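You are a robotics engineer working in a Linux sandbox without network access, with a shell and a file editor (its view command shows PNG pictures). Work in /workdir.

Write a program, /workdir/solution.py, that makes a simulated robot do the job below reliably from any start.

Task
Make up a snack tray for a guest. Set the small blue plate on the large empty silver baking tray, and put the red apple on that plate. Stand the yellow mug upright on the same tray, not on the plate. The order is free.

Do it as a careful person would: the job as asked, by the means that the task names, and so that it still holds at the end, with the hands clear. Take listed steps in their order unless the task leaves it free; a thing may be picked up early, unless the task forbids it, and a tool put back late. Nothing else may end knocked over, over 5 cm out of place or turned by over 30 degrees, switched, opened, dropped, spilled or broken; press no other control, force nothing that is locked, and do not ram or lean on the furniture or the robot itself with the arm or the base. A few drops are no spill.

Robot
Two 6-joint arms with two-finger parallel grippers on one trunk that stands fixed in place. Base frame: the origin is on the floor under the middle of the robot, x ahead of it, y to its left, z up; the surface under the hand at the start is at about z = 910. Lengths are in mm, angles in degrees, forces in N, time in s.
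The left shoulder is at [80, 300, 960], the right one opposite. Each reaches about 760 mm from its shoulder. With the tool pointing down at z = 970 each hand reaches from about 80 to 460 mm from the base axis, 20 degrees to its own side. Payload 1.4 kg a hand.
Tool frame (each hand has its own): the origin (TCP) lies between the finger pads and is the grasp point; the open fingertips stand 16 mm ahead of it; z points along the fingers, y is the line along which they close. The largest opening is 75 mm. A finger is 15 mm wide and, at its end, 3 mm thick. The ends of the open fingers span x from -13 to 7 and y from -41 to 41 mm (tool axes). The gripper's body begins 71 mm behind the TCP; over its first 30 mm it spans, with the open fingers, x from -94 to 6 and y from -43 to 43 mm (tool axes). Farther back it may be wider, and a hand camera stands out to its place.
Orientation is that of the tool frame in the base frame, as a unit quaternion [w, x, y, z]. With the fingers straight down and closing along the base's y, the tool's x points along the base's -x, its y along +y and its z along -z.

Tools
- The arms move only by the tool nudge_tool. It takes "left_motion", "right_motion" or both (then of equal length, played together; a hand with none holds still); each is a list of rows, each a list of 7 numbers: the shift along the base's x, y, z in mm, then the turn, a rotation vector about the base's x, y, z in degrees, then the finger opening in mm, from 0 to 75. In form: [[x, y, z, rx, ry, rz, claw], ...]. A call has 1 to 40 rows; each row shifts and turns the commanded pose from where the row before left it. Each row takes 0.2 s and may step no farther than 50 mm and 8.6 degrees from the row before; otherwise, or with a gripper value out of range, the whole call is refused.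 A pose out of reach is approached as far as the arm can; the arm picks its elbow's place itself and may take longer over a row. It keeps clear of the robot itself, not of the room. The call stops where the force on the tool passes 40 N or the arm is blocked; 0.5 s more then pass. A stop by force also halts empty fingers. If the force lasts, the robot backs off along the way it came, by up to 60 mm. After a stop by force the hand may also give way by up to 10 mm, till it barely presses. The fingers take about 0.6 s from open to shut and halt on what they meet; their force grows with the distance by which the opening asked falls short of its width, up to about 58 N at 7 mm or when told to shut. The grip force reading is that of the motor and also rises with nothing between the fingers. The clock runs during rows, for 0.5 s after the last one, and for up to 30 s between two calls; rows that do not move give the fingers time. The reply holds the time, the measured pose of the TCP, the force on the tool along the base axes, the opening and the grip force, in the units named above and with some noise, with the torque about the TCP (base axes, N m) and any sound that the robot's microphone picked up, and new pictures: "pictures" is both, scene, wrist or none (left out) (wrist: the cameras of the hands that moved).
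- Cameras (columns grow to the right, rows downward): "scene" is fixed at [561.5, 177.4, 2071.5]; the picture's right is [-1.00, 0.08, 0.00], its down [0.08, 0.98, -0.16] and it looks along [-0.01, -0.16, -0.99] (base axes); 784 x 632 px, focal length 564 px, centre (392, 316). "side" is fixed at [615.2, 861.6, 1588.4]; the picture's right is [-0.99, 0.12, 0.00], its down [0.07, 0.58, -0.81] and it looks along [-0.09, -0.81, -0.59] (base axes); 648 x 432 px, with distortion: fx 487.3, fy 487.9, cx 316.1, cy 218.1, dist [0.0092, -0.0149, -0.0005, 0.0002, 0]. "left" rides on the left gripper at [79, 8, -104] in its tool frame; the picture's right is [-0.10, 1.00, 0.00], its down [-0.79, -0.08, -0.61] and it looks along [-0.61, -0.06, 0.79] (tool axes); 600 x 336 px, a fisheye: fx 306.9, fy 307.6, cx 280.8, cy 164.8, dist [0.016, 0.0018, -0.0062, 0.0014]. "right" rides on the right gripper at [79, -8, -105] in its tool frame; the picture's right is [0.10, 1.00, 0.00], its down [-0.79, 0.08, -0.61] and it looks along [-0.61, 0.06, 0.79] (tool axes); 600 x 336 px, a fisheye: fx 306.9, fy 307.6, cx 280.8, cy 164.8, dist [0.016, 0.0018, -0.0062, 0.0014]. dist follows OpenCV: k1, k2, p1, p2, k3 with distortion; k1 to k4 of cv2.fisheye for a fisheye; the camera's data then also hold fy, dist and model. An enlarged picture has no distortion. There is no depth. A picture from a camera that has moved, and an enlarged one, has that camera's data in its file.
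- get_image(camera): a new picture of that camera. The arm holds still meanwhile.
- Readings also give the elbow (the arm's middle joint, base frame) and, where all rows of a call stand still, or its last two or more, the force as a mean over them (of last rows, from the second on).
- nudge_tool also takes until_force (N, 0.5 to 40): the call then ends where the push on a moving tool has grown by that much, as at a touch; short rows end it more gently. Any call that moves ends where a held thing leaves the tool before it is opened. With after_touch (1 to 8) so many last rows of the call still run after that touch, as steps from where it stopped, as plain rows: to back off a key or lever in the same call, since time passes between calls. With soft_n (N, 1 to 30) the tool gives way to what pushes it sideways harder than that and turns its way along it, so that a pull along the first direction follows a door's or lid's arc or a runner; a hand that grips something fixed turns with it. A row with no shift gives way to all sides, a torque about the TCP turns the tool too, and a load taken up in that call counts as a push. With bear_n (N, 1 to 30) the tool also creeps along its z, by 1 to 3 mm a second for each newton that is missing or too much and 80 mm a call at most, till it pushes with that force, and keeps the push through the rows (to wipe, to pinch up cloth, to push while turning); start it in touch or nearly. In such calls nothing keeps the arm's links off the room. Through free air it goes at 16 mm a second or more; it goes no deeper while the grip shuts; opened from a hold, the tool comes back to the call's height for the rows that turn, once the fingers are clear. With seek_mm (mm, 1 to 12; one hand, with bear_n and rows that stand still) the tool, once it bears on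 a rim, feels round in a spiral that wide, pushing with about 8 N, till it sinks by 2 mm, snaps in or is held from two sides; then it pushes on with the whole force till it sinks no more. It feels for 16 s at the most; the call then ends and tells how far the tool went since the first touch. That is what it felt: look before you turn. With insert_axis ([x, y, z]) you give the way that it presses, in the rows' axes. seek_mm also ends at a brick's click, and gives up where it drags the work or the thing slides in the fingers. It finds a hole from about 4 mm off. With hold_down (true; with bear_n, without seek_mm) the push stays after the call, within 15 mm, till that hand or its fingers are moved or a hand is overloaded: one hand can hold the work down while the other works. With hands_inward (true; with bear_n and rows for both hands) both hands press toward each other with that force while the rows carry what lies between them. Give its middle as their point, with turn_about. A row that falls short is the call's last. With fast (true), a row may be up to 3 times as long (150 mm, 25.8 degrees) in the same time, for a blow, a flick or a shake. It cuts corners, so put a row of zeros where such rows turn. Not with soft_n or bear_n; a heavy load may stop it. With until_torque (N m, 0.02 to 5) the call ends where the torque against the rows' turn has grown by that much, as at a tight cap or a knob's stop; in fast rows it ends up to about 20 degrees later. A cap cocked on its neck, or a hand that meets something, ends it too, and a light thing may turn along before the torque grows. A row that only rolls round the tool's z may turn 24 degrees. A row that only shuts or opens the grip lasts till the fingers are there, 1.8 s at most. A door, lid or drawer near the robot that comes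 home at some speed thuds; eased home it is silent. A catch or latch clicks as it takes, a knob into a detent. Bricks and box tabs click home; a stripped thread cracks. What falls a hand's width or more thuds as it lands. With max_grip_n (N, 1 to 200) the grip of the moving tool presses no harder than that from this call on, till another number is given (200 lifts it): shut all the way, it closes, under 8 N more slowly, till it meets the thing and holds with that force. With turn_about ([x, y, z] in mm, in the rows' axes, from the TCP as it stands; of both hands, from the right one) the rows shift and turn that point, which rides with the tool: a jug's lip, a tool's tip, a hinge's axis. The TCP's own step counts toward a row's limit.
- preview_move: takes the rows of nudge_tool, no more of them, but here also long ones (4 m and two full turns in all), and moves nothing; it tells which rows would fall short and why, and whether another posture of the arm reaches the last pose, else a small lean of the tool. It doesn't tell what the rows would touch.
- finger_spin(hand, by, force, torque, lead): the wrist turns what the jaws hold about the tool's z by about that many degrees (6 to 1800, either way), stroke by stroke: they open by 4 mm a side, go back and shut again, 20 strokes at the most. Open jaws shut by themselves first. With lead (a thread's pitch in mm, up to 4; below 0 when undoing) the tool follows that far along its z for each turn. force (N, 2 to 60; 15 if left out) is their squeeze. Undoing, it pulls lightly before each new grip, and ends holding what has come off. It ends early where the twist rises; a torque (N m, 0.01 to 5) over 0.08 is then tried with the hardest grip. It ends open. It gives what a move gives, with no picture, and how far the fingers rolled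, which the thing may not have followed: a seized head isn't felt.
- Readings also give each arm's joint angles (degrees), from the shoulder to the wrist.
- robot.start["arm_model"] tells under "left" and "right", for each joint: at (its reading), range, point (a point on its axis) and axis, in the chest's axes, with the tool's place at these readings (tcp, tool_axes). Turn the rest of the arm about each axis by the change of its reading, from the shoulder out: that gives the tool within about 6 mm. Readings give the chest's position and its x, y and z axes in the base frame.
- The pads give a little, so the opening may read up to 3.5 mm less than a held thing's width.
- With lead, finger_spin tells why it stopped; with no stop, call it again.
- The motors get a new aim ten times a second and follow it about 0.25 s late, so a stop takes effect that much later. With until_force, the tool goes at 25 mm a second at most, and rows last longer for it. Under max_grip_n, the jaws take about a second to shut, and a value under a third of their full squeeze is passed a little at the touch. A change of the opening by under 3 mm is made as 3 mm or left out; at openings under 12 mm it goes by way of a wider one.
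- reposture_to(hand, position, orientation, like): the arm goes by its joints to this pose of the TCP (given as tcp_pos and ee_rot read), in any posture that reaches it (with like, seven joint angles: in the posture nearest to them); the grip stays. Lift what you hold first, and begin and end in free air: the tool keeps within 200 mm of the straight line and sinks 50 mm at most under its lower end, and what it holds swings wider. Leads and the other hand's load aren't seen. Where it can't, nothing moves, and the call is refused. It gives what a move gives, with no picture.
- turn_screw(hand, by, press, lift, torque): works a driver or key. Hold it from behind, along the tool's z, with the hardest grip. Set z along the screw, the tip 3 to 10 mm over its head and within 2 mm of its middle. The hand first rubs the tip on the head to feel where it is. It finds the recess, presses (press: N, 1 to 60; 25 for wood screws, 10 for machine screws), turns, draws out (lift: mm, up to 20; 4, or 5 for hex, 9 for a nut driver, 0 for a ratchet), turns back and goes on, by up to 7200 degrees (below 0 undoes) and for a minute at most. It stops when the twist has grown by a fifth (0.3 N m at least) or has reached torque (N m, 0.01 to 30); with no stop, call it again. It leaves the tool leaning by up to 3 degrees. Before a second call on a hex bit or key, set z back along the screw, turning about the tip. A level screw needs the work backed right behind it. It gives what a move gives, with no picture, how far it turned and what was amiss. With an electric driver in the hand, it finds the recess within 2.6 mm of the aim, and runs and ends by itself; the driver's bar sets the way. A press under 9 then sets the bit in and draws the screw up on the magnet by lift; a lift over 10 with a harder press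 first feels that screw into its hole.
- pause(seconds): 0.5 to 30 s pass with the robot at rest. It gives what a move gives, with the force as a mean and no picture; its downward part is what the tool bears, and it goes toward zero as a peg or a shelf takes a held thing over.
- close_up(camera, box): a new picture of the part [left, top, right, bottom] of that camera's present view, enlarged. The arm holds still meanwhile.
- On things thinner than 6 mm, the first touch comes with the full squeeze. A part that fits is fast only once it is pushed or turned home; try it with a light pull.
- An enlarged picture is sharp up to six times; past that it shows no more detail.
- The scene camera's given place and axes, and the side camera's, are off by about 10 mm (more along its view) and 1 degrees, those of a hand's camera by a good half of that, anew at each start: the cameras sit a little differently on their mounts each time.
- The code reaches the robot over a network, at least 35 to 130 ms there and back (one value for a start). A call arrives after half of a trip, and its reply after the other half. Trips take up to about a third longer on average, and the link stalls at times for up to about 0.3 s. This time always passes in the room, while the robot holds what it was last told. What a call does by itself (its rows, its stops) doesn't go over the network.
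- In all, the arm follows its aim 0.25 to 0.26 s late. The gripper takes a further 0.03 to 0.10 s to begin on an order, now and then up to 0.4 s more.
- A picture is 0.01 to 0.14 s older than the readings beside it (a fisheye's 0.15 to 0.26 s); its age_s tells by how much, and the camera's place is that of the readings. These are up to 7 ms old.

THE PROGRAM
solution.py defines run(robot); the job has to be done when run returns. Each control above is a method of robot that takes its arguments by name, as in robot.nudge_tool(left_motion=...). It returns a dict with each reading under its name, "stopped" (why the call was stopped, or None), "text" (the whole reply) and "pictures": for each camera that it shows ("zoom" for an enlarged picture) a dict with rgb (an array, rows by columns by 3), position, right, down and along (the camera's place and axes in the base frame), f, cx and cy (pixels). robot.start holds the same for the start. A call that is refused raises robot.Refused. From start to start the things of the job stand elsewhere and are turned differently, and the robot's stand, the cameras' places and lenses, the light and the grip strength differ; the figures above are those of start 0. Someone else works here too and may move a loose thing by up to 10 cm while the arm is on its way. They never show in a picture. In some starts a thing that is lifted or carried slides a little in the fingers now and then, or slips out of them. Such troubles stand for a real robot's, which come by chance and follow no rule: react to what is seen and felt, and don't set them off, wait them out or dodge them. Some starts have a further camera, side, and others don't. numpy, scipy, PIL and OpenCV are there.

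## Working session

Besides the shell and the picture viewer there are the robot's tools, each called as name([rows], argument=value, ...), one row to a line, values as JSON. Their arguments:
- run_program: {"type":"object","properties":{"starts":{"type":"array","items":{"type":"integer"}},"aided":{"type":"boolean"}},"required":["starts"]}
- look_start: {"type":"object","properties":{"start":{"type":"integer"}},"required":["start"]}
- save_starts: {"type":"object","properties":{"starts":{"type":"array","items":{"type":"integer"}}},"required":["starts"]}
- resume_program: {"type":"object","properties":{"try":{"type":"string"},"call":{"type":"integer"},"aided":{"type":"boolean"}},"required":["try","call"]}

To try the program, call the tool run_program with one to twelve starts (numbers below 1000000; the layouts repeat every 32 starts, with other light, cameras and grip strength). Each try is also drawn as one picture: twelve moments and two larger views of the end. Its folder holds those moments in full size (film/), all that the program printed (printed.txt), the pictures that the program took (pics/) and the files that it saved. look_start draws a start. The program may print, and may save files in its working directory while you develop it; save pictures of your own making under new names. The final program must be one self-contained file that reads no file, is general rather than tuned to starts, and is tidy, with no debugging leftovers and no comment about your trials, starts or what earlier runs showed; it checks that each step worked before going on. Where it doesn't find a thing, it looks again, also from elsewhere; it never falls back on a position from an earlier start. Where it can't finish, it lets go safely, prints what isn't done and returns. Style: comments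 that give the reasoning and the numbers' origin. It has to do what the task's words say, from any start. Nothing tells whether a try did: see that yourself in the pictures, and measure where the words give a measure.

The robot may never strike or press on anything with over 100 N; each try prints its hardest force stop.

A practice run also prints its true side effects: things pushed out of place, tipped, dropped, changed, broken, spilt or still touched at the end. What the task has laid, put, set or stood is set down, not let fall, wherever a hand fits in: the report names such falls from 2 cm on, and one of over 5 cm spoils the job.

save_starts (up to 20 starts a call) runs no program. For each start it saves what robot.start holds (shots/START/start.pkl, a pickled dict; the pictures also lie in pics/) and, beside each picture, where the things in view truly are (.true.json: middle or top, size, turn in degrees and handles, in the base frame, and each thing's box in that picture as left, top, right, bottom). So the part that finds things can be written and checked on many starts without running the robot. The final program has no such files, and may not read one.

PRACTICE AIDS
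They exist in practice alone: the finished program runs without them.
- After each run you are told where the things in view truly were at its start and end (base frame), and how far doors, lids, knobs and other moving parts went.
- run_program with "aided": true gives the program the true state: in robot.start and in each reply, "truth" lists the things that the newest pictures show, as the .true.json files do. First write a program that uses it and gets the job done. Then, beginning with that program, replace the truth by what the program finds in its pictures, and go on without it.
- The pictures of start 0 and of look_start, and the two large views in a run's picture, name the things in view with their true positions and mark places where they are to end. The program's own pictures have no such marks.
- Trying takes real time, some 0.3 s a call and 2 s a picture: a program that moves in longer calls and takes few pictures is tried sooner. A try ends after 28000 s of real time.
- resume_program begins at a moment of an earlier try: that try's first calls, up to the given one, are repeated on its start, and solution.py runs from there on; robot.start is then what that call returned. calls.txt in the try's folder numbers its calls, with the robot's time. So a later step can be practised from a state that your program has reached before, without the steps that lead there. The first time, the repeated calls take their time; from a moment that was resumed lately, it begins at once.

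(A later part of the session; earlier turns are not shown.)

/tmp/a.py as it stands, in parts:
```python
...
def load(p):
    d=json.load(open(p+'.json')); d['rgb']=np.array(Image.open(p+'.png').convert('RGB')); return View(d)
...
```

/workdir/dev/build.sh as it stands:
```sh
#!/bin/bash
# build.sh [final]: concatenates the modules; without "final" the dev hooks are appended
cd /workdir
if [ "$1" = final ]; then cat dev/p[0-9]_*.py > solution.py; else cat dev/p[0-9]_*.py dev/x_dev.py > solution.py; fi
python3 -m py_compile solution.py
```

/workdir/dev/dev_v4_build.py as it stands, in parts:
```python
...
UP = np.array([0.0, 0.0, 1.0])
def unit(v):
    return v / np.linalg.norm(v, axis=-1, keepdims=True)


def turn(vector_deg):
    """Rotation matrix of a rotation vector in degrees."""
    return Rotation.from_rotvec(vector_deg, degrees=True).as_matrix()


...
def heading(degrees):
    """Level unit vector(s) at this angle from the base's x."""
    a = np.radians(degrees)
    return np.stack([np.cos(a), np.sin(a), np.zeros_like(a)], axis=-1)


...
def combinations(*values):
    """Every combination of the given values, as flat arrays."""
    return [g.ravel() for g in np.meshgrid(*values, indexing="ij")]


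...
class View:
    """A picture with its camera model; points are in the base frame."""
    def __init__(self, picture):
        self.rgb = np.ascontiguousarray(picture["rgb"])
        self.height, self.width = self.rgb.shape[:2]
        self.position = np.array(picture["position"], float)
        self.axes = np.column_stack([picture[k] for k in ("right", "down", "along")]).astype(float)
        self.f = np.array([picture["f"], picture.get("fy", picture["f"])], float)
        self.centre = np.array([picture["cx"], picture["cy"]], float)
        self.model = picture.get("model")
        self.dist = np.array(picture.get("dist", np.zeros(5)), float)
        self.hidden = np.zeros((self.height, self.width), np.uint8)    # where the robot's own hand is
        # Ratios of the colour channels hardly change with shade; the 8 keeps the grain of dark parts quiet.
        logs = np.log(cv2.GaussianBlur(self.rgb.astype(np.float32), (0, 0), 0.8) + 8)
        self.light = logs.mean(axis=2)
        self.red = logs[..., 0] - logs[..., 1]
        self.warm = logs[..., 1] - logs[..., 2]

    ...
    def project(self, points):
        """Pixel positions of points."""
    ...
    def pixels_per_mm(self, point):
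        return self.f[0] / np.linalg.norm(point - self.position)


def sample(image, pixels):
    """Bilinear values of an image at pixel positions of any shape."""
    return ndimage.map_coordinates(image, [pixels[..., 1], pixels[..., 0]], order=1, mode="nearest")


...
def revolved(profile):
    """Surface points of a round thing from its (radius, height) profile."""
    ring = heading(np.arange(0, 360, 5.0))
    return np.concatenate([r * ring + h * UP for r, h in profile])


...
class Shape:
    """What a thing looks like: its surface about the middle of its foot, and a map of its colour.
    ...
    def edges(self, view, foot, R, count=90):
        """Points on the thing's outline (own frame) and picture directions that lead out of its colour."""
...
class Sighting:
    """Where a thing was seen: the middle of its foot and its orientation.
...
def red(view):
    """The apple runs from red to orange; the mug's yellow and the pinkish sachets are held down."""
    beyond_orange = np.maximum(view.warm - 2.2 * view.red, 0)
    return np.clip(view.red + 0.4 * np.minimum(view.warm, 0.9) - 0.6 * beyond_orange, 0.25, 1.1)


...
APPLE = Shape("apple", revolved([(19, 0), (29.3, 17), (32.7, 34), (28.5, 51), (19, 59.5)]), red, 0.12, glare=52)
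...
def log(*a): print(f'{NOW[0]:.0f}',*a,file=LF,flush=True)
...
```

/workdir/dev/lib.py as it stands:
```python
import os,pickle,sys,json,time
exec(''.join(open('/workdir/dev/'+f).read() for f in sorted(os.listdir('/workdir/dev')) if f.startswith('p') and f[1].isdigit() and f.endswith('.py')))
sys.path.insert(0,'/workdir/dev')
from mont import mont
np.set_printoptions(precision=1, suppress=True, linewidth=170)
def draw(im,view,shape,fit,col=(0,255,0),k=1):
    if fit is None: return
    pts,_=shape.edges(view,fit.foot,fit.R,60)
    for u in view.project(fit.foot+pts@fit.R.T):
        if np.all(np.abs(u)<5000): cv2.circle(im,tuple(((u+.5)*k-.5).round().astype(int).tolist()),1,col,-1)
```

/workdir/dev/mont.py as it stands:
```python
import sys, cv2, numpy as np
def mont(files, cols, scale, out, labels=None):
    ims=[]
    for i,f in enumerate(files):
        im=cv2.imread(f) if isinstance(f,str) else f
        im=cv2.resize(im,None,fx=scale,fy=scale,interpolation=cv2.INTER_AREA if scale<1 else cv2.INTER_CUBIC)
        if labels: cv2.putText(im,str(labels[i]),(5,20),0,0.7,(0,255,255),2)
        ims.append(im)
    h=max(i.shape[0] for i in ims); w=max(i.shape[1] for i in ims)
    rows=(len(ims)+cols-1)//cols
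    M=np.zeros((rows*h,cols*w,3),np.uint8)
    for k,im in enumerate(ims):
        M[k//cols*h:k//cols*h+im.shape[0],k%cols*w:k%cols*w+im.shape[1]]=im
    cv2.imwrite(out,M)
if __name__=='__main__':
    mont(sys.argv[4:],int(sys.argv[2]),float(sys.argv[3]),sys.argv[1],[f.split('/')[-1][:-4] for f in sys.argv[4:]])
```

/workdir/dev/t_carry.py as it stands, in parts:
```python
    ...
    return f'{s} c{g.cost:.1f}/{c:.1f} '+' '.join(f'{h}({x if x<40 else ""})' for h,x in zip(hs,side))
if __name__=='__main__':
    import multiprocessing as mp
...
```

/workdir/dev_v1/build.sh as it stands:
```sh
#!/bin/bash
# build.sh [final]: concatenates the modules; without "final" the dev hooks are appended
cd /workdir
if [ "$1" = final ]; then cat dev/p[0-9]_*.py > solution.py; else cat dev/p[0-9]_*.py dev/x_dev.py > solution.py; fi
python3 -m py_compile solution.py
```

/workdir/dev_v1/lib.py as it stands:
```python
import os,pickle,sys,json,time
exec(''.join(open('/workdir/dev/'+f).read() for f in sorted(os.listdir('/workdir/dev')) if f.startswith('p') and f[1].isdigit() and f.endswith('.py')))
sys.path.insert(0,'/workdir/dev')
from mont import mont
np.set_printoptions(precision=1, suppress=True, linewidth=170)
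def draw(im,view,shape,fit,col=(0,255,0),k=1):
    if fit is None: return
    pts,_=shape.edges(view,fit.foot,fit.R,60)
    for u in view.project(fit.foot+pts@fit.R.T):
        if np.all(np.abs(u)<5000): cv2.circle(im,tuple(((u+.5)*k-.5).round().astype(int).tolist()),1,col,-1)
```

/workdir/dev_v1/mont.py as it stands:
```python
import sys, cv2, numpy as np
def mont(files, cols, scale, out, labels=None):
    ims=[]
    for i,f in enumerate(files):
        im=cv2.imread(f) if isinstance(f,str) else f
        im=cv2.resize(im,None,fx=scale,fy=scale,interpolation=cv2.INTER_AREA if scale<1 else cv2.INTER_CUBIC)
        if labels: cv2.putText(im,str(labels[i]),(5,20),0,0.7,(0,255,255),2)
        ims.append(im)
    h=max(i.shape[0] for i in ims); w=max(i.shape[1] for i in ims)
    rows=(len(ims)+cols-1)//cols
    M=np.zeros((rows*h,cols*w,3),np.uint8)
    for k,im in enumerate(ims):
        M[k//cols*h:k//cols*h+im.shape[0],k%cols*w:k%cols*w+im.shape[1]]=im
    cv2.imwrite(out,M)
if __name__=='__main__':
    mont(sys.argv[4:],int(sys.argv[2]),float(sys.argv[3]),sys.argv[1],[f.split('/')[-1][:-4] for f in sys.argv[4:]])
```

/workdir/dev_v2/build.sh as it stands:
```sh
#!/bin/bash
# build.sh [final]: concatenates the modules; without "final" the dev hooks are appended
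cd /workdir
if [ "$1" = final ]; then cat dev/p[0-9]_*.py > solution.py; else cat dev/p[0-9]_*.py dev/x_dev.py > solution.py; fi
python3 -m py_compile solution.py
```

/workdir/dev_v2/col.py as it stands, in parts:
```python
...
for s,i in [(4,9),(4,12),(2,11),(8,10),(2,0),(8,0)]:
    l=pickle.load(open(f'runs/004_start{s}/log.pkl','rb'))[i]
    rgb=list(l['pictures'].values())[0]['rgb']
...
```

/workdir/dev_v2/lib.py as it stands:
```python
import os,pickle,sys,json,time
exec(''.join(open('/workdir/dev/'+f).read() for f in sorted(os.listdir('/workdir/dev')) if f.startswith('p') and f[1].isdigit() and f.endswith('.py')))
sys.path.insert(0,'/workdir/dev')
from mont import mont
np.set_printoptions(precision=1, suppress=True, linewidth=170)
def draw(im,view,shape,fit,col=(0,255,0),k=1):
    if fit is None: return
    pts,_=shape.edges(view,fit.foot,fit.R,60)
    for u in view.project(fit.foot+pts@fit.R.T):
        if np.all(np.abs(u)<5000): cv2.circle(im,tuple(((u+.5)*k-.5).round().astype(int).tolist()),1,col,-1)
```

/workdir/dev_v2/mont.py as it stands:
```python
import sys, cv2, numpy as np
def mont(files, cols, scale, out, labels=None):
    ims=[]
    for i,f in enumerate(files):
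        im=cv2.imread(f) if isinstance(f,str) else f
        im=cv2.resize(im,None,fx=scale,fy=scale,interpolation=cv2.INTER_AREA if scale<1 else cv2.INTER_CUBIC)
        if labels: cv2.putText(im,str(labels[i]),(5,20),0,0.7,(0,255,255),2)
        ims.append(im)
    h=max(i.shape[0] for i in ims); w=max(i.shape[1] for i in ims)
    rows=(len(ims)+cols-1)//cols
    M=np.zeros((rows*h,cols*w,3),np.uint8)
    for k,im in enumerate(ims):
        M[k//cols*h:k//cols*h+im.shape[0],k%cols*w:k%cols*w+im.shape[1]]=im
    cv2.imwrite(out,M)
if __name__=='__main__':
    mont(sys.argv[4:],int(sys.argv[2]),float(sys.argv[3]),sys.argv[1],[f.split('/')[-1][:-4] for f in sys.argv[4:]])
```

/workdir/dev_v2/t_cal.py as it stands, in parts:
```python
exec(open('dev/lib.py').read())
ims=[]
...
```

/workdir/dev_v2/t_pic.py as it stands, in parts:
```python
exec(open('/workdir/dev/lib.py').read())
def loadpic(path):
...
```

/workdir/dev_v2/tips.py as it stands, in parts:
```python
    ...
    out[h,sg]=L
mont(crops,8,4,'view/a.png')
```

```bash
cd /workdir; dev/build.sh; grep -h -B1 "TROUBLE the apple is not seen" runs/039_*/log.txt | grep -v "^--\|TROUBLE" | cut -c1-170; python3 - <<'E'
import pickle,glob,cv2,numpy as np
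exec(open('dev/lib.py').read())
ims=[]
for d in sorted(glob.glob('runs/039_*')):
    for e in pickle.load(open(d+'/log.pkl','rb')):
        if e['shape']=='apple' and e['res'] is None:
            v=View(e['pic']); v.position,v.axes=e['position'],e['axes']
            u=v.project(e['foot']+APPLE.middle); im=cv2.getRectSubPix(v.rgb[...,::-1].copy(),(220,220),tuple(map(float,u)))
            cv2.putText(im,f"{d[14:]} v{e['n']} t{e['truth']['eating apple']['tilt']} {e['args'][0]}",(2,14),0,0.5,(0,255,255),1); ims.append(im)
while len(ims)%7: ims.append(ims[0]*0)
cv2.imwrite('view/a.png',np.vstack([np.hstack(ims[k:k+7]) for k in range(0,len(ims),7)]))
E
```

```text
221    offset [-1.4 -5.7  5.6] DISAGREES
327  v41 locate apple [704.4 125.4 923.6] d [ 27.1 -17.7  -9.8] up [ 0. -0.] m0.74 v1.00 tool [-14.3  -9.1  80.5] w75.0 T[673. 143. 949.] tilt51 yaw150
134  v18 locate apple [580.6 467.7 927.4] d [-23.  -13.5  18.3] up [0. 0.] m0.73 v1.00 tool [ 5.4 10.3 58.5] w74.9 T[577. 462. 941.] tilt87 yaw-128
251    offset [-20.4  14.6  15.2] DISAGREES
278  v35 locate apple [669.3  74.9 938.2] d [ -0.8 -33.3   0.8] up [ 0. -0.] m0.62 v0.80 tool [-17.2 -21.9  44.7] w74.9 T[650. 121. 949.] tilt51 yaw65
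300  v38 locate apple NONE T[656. 121. 949.] tilt51 yaw66
83    offset [ 8.  -0.3 -0. ] DISAGREES
235    offset [ 8.2 -1.3 -0.3] DISAGREES
257  v32 locate apple [709.5  14.8 920.7] d [-15.3  21.9   9.4] up [0. 0.] m0.69 v1.00 tool [-10.1  14.7  72.4] w74.9 T[688.  16. 950.] tilt87 yaw-2
166  v24 locate apple [560.2 203.4 917.9] d [-18.4   6.7   8.5] up [0. 0.] m0.73 v1.00 tool [ 6.  -3.2 31. ] w75.0 T[556. 209. 940.] tilt51 yaw13
231  v32 locate apple NONE T[643.  -1. 949.] tilt51 yaw-22
252  v35 locate apple NONE T[643.  -1. 949.] tilt51 yaw-22
269    offset [-8.9 -2.5 -1.7] DISAGREES
169  v24 locate apple [518.6 465.4 936.5] d [-13.9  11.7   6. ] up [-0. -0.] m0.65 v0.80 tool [2.3 0.7 7. ] w74.9 T[545. 438. 942.] tilt125 yaw-83
251    offset [-4.5 26.2  5.6] DISAGREES
267    offset [-4.5 26.2  5.6] DISAGREES
334  v41 locate apple [611.5  49.  935.5] d [-23.8  12.5  32.6] up [-0.  0.] m0.62 v1.00 tool [-14.5   7.4  49. ] w74.9 T[595.  61. 951.] tilt125 yaw-100
272  v32 locate apple [623.  161.2 905.1] d [ 23.1 -13.7  -6.3] up [-0. -0.] m0.65 v1.00 tool [-12.6   7.5 114.1] w74.4 T[597. 179. 951.] tilt124 yaw-48
197  v27 locate apple [714.9  22.  918.4] d [-11.2 -18.7   9.6] up [-0. -0.] m0.50 v1.00 tool [-9.2 -8.4 77.2] w75.0 T[708.  18. 949.] tilt51 yaw-42
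216    offset [19.7 27.6 -1.7] DISAGREES
245  v34 locate apple [761.1 -33.9 915.4] d [ 12.1 -33.8 -14.9] up [-0. -0.] m0.67 v0.98 tool [ -9.8 -20.7  64.3] w74.8 T[734.  17. 949.] tilt51 yaw6
276  v39 locate apple [763.3  52.5 928.8] d [25.2 33.5 10.7] up [-0. -0.] m0.55 v1.00 tool [-25.5   3.5  65.2] w75.0 T[733.  17. 949.] tilt51 yaw6
300  v43 locate apple NONE T[732.  17. 949.] tilt51 yaw6
324  v47 locate apple NONE T[732.  17. 949.] tilt51 yaw6
302  v38 locate apple [604.9  -4.1 924.5] d [ 13.9 -11.6  -7.8] up [-0.  0.] m0.63 v1.00 tool [ -3.2  -2.  108.9] w74.9 T[585.  19. 949.] tilt51 yaw153
```

View /workdir/view/a.png

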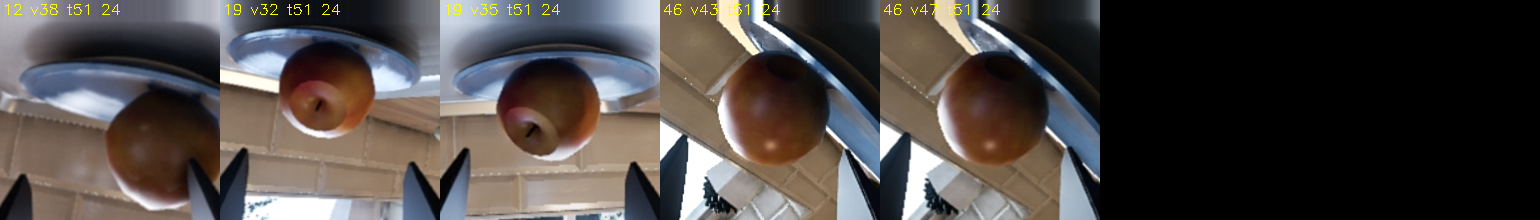

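```bash
cd /workdir; cat > dev/t_zoom.py <<'E'
import glob
exec(open('/workdir/dev/lib.py').read())
def zooms(pat='runs/039_*'):
    out=[]
    for d in sorted(glob.glob(pat)):
        last=None
        for k,z in enumerate(pickle.load(open(d+'/zooms.pkl','rb'))):
            key=(z['truth']['centre'],z['truth']['tilt'],z['truth']['yaw'])
            if key==last: continue
            last=key; v=View(z['pic']); v.position[2]+=z['rise']; out.append((f'{d[14:]}.{k}',v,z))
    return out
def sheet(ims,cols,path):
    while len(ims)%cols: ims.append(ims[0]*0)
    cv2.imwrite(path,np.vstack([np.hstack(ims[k:k+cols]) for k in range(0,len(ims),cols)]))
def crop(v,im,m,size=190,mm=46):
    u=v.project(m); k=int(2*mm*v.pixels_per_mm(m))
    return cv2.resize(cv2.getRectSubPix(im,(k,k),tuple(map(float,u))),(size,size),interpolation=cv2.INTER_AREA)
if __name__=='__main__':
    ims=[]
    for n,v,z in zooms():
        m=z['foot']+APPLE.middle; im=crop(v,v.rgb[...,::-1].copy(),m)
        off=np.degrees(np.arccos(unit(v.position-m)[2]))
        cv2.putText(im,f"{n} t{z['truth']['tilt']} o{off:.0f}",(2,12),0,0.45,(0,255,255),1); ims.append(im)
    sheet(ims,8,'view/a.png')
E
python3 dev/t_zoom.py
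```

```text
(no output)
```

View /workdir/view/a.png

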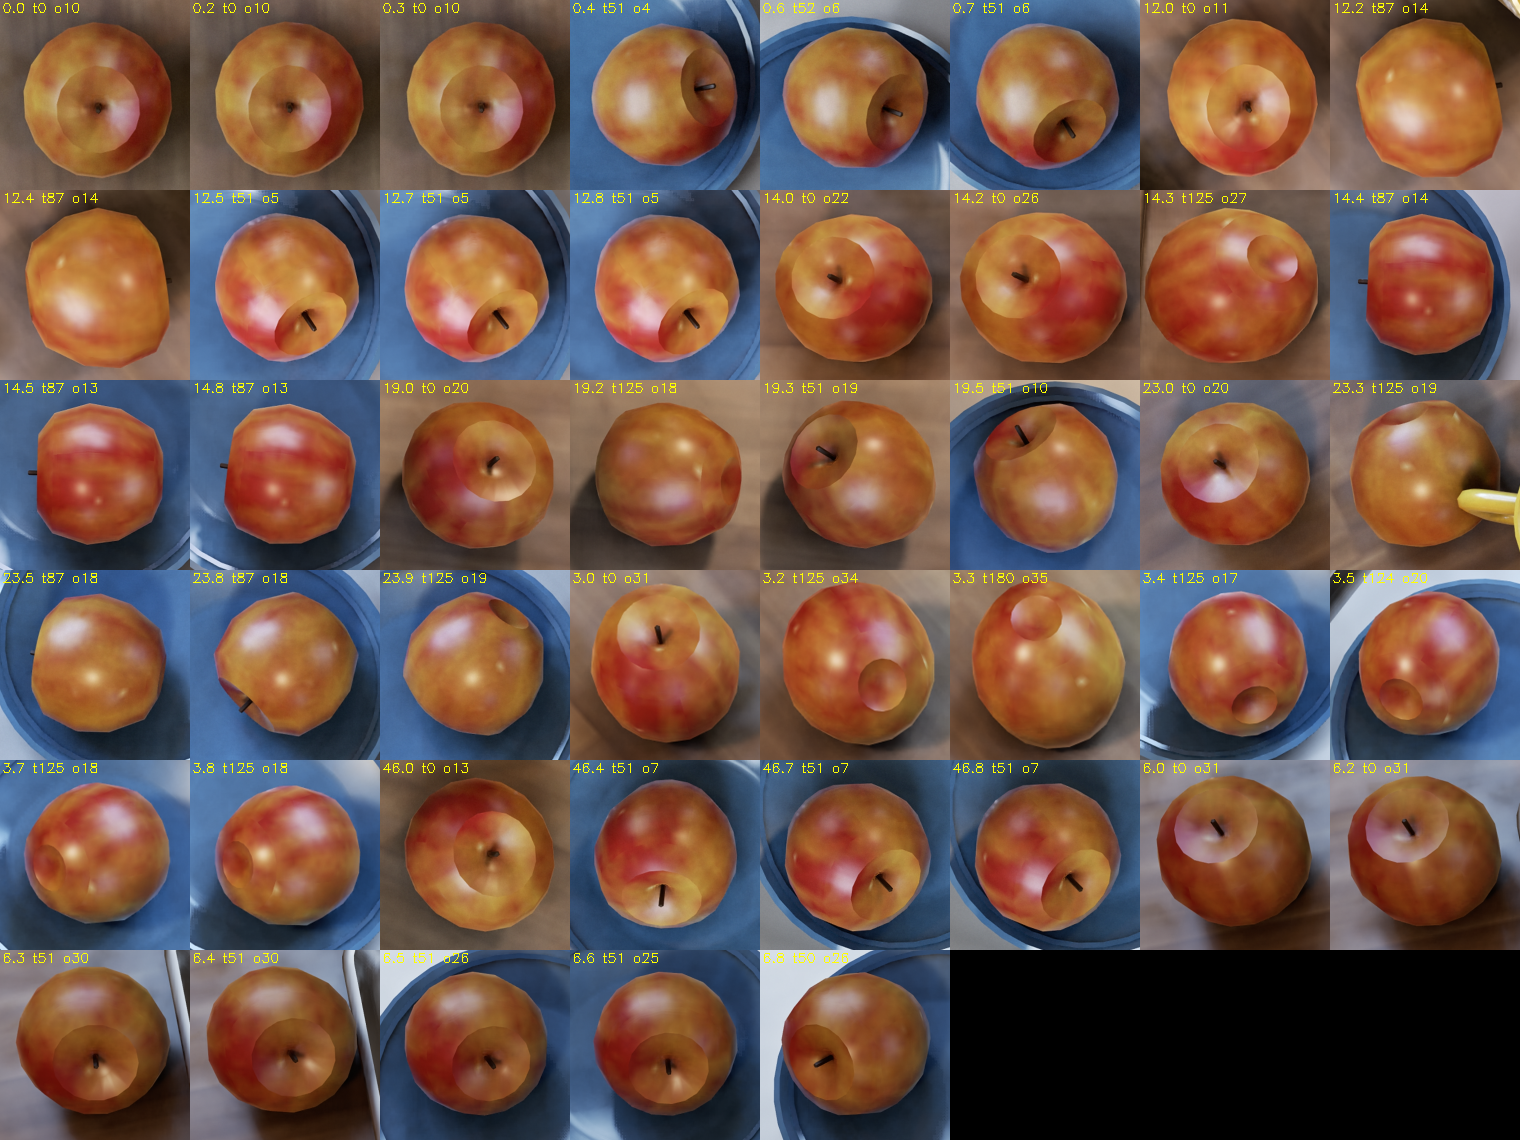

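```bash
cd /workdir; cat > /tmp/c.py <<'E'
exec(open('/workdir/dev/t_zoom.py').read().split("if __name__")[0])
ims=[]
for n,v,z in zooms():
    if n not in ('14.4','14.8','23.5','12.2','46.0','3.2'): continue
    m=z['foot']+APPLE.middle; d=unit(m-v.position); a=unit(np.cross(v.axes[:,1],d)); b=np.cross(d,a)
    k=(np.arange(500)-249.5)/6.0
    P=m+k[None,:,None]*a+k[:,None,None]*b; u=v.project(P).astype(np.float32)
    im=cv2.remap(v.rgb[...,::-1].copy(),u[...,0],u[...,1],cv2.INTER_CUBIC)
    for t in range(-40,41,10):
        for s in range(-40,41,10): cv2.circle(im,(250+6*t,250+6*s),1,(0,255,0),-1)
    cv2.putText(im,n,(2,12),0,0.45,(0,255,255),1); ims.append(im)
sheet(ims,3,'view/a.png')
E
python3 /tmp/c.py
```

```text
(no output)
```

View /workdir/view/a.png

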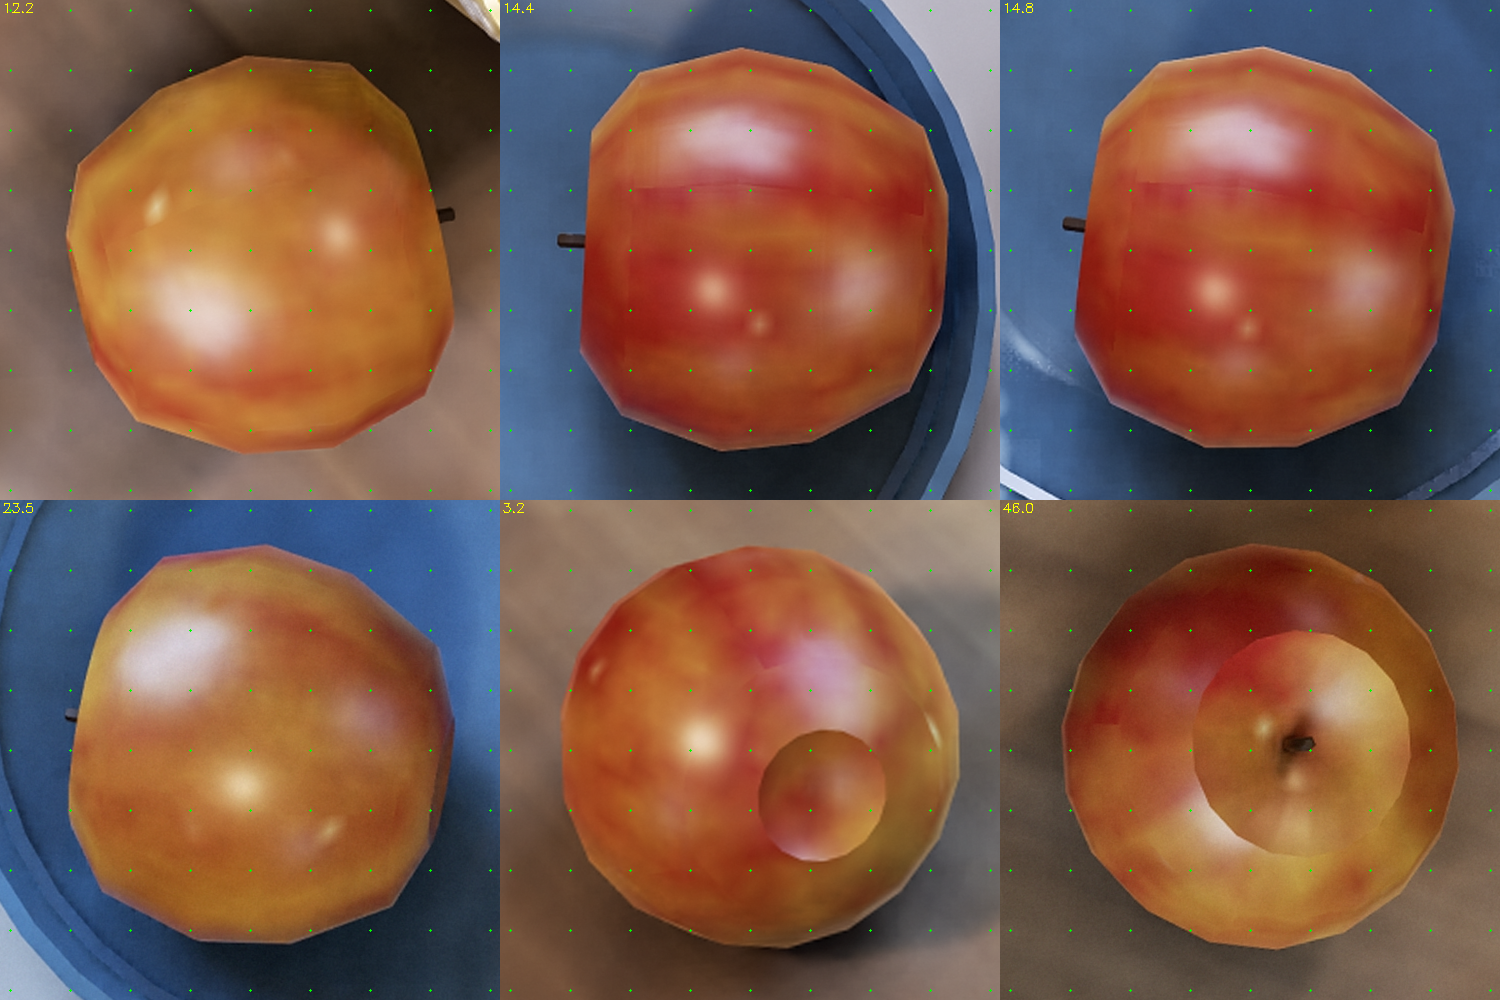

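```bash
cd /workdir; cat > /tmp/ax.py <<'E'
exec(open('/workdir/dev/t_zoom.py').read().split("if __name__")[0])
APPLE = Shape("apple", revolved([(10.5, 0), (21.5, 4.7), (30.7, 20.4), (33, 35.4), (27.8, 52.3), (18, 59.6)]), red, 0.12)
def maps(view,scale):
    crisp=0
    for channel,w in ((view.light,1),(view.red,1),(view.warm,.6)):
        fine = cv2.GaussianBlur(channel, (0, 0), 0.3 * scale) - cv2.GaussianBlur(channel, (0, 0), 1.0 * scale)
        crisp = crisp + (w*ndimage.gaussian_gradient_magnitude(fine, 0.15*scale)*scale)**2
    crisp=np.sqrt(crisp)
    size=int(1.8*scale)|1
    crisp=cv2.dilate(np.tanh(crisp/0.08),np.ones((size,size),np.uint8))
    crisp=crisp-cv2.blur(crisp,(4*size,4*size))
    k=int(4*scale)|1
    dark=cv2.morphologyEx(view.light,cv2.MORPH_BLACKHAT,np.ones((k,k),np.uint8))
    dark=cv2.dilate(np.clip(dark/0.6,0,1),np.ones((size,size),np.uint8))
    return crisp,dark
def axis(view,foot,dbg=None):
    middle=foot+APPLE.middle; scale=view.pixels_per_mm(middle)
    crisp,dark=maps(view,scale)
    shifts=np.column_stack(combinations(*[np.arange(-6,6.1,0.75)]*2))*scale
    toward=unit(view.position-middle); res=[]
    for tilt in (0,51,87,125,180):
        for way in np.arange(0,360,10.) if tilt%180 else (0.,):
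            R=turn(way*UP)@turn([0,tilt,0]); facing=toward@R[:,2]
            f=middle-R@APPLE.middle
            pts=APPLE.edges(view,f,R,100)[0]
            r,h=(18,59.6) if facing>0 else (10.5,0)
            ring=r*heading(np.linspace(0,360,int(3*r),endpoint=False))+h*UP
            # only what lies clear of the outline
            off=(ring-APPLE.middle)@R.T; off=np.linalg.norm(np.cross(off,toward),axis=1)
            out=view.project(f+pts@R.T); rp=view.project(f+ring@R.T)
            clear=np.linalg.norm(rp[:,None]-out,axis=-1).min(1)>2.5*scale
            px=np.concatenate([out,rp[clear]])
            sc=sample(crisp,px+shifts[:,None]).sum(1)
            stem=np.array([62.,58,54])[:(facing>-0.25)+2*(facing>0.3)]
            if len(stem): sc=sc+8*(sample(dark,view.project(f+stem[:,None]*R[:,2])+shifts[:,None])-0.3).mean(1)
            res.append((sc.max(),tilt,way,px+shifts[sc.argmax()],R))
    res.sort(key=lambda r:-r[0])
    other=[r for r in res if r[4][:,2]@res[0][4][:,2]<np.cos(np.radians(32))][0]
    return res[0],other,crisp,dark
if __name__=='__main__':
    ims=[];ms=[]
    for n,v,z in zooms():
        t0=time.time(); b,o,crisp,dark=axis(v,z['foot']); m=z['foot']+APPLE.middle
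        print(n,z['truth']['tilt'],'->',b[1],b[2],f'{b[0]:.1f} next {o[1]} {o[2]} {o[0]:.1f}','' if abs(b[1]-z['truth']['tilt'])<5 else 'WRONG',f'{time.time()-t0:.1f}s')
        im=v.rgb[...,::-1].copy()
        for u in b[3]: cv2.circle(im,tuple(u.round().astype(int).tolist()),3,(0,255,0),-1)
        im=crop(v,im,m); cv2.putText(im,f"{n} t{z['truth']['tilt']}",(2,12),0,0.45,(0,255,255),1); ims.append(im)
        ms.append(crop(v,np.dstack([np.clip(crisp*255+60,0,255)]*2+[dark*255]).astype(np.uint8),m))
    sheet(ims,8,'view/a.png'); sheet(ms,8,'view/b.png')
E
python3 /tmp/ax.py
```

```text
0.0 0 -> 0 0.0 29.1 next 87 200.0 14.1  0.3s
0.2 0 -> 0 0.0 29.1 next 125 30.0 13.8  0.3s
0.3 0 -> 0 0.0 28.7 next 87 200.0 14.0  0.3s
0.4 51 -> 51 190.0 21.6 next 125 250.0 12.9  0.3s
0.6 52 -> 51 160.0 22.1 next 125 330.0 12.3  0.2s
0.7 51 -> 51 120.0 22.3 next 87 220.0 12.6  0.2s
12.0 0 -> 0 0.0 35.5 next 125 350.0 20.0  0.3s
12.2 87 -> 87 150.0 24.5 next 125 40.0 17.9  0.3s
12.4 87 -> 87 150.0 25.4 next 125 30.0 18.9  0.3s
12.5 51 -> 51 90.0 27.1 next 125 290.0 16.5  0.3s
12.7 51 -> 51 90.0 27.4 next 125 300.0 16.6  0.3s
12.8 51 -> 51 90.0 27.1 next 125 300.0 16.9  0.3s
14.0 0 -> 0 0.0 34.0 next 125 130.0 19.1  0.3s
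14.2 0 -> 0 0.0 33.6 next 125 90.0 19.2  0.3s
14.3 125 -> 125 110.0 20.5 next 125 0.0 17.5  0.3s
14.4 87 -> 87 90.0 18.5 next 87 320.0 13.5  0.3s
14.5 87 -> 87 90.0 19.6 next 125 170.0 15.2  0.3s
14.8 87 -> 87 90.0 18.1 next 125 150.0 15.1  0.3s
19.0 0 -> 0 0.0 33.6 next 125 50.0 17.3  0.3s
19.2 125 -> 125 260.0 17.4 next 51 70.0 15.5  0.3s
19.3 51 -> 51 260.0 30.2 next 87 230.0 18.3  0.3s
19.5 51 -> 51 220.0 25.3 next 87 220.0 14.5  0.3s
23.0 0 -> 0 0.0 30.4 next 87 160.0 17.2  0.3s
23.3 125 -> 125 160.0 17.1 next 87 230.0 16.2  0.3s
23.5 87 -> 87 60.0 16.6 next 87 220.0 14.4  0.3s
23.8 87 -> 87 110.0 19.7 next 125 210.0 15.9  0.4s
23.9 125 -> 125 110.0 15.1 next 87 320.0 14.0  0.4s
3.0 0 -> 0 0.0 33.5 next 125 10.0 17.8  0.4s
3.2 125 -> 125 80.0 23.0 next 51 280.0 21.4  0.4s
3.3 180 -> 180 0.0 23.4 next 87 40.0 18.9  0.4s
3.4 125 -> 125 60.0 17.7 next 51 250.0 17.2  0.3s
3.5 124 -> 125 20.0 15.3 next 87 150.0 13.3  0.3s
3.7 125 -> 125 350.0 19.2 next 125 160.0 15.2  0.3s
3.8 125 -> 125 340.0 18.7 next 125 150.0 16.6  0.3s
46.0 0 -> 0 0.0 29.0 next 51 220.0 16.3  0.3s
46.4 51 -> 51 30.0 22.7 next 125 270.0 12.4  0.3s
46.7 51 -> 51 60.0 20.9 next 87 320.0 11.3  0.3s
46.8 51 -> 51 70.0 20.0 next 87 320.0 11.4  0.3s
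6.0 0 -> 0 0.0 28.0 next 125 330.0 16.0  0.3s
6.2 0 -> 0 0.0 28.2 next 125 330.0 15.9  0.3s
6.3 51 -> 51 190.0 31.6 next 125 310.0 17.8  0.3s
6.4 51 -> 51 210.0 30.9 next 87 60.0 16.7  0.3s
6.5 51 -> 51 200.0 27.5 next 125 0.0 13.7  0.2s
6.6 51 -> 51 180.0 27.8 next 125 310.0 15.1  0.3s
6.8 50 -> 51 130.0 23.9 next 51 0.0 14.0  0.3s
```

View /workdir/view/b.png

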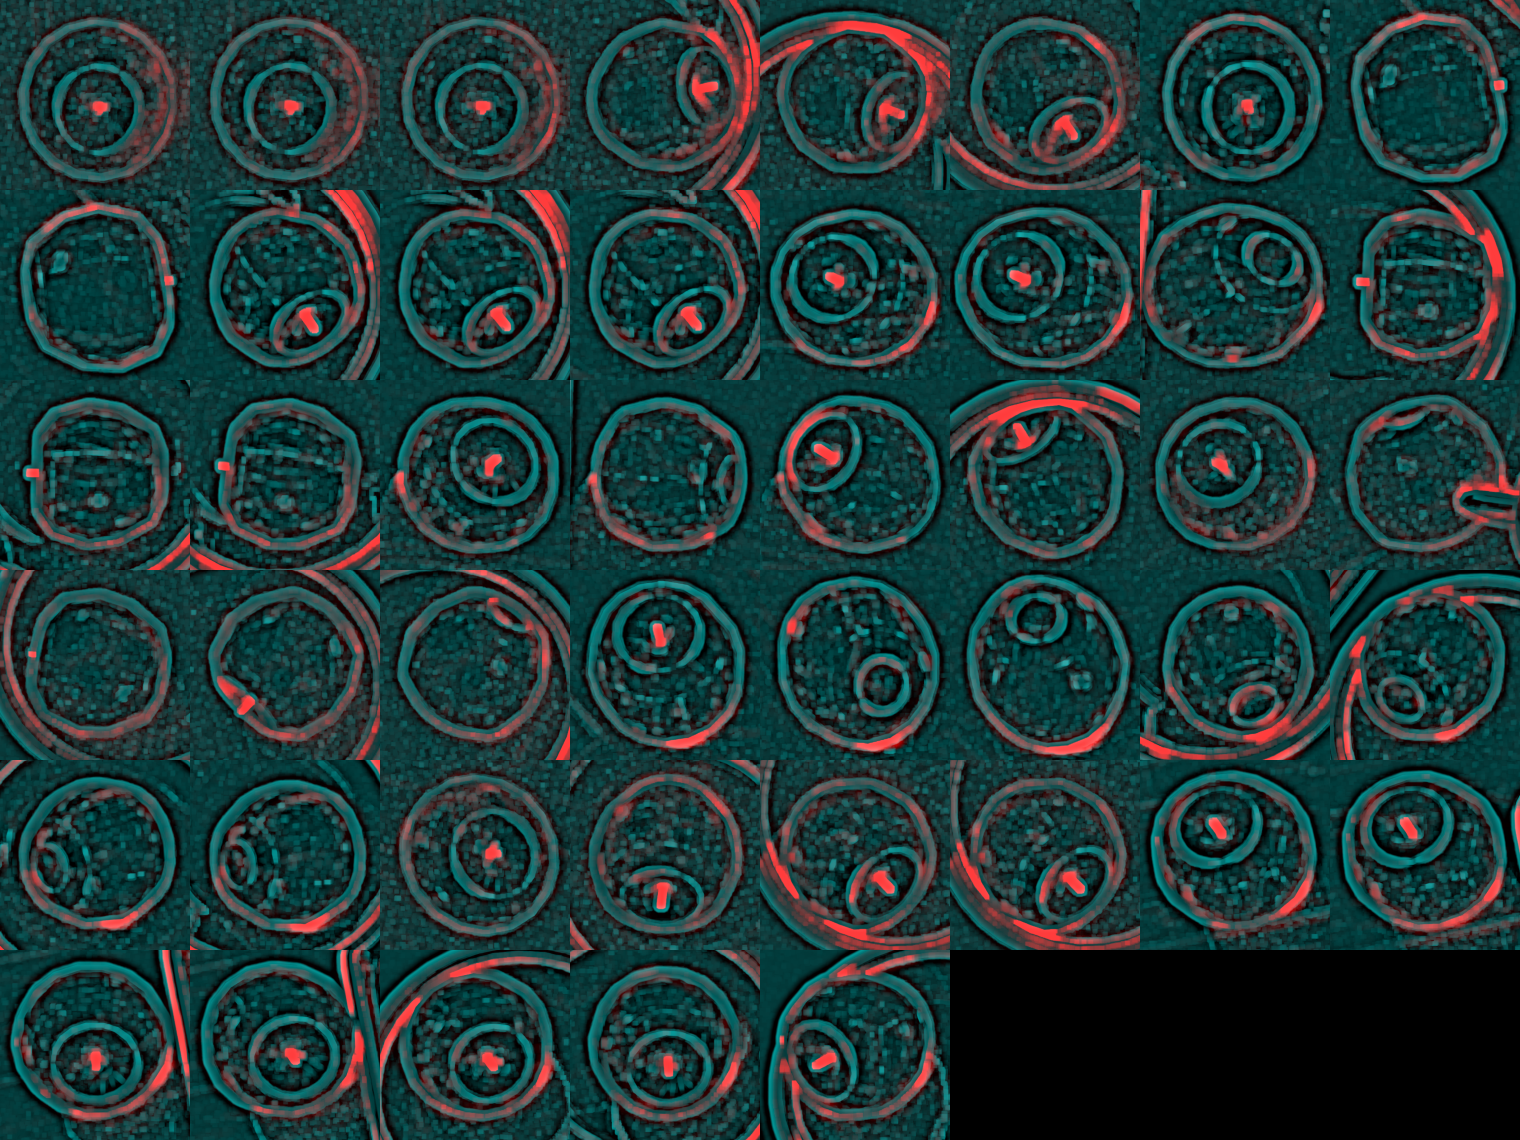

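```bash
cd /workdir; cat > dev/t_apple.py <<'E'
exec(open('/workdir/dev/t_zoom.py').read().split("if __name__")[0])
def looks(pat):
    for d in sorted(glob.glob(pat)):
        for e in pickle.load(open(d+'/log.pkl','rb')):
            if e['shape']=='apple':
                v=View(e['pic']); v.position,v.axes,v.hidden=e['position'],e['axes'],e['hidden']
                e['name']=f"{d[14:]}v{e['n']}"; e['dir']=d; yield v,e
if __name__=='__main__':
    ims=[]
    for v,e in looks('runs/039_*'):
        if e['res'] is None or e['res'][2]<0.68:
            t=e['truth']['eating apple']; m=(e['foot'] if e['res'] is None else e['res'][0])+APPLE.middle
            im=v.rgb[...,::-1].copy()
            if e['res']: draw(im,v,APPLE,Sighting(APPLE,*e['res'][:2]))
            a=crop(v,im,m,150,60); cv2.putText(a,f"{e['name']} t{t['tilt']}",(2,12),0,0.4,(0,255,255),1)
            b=crop(v,np.dstack([((red(v)-.25)*300).astype(np.uint8)]*3),m,150,60); ims.append(np.hstack([a,b]))
    print(len(ims)); sheet(ims[:45],5,'view/a.png')
E
python3 dev/t_apple.py
```

```text
55
```

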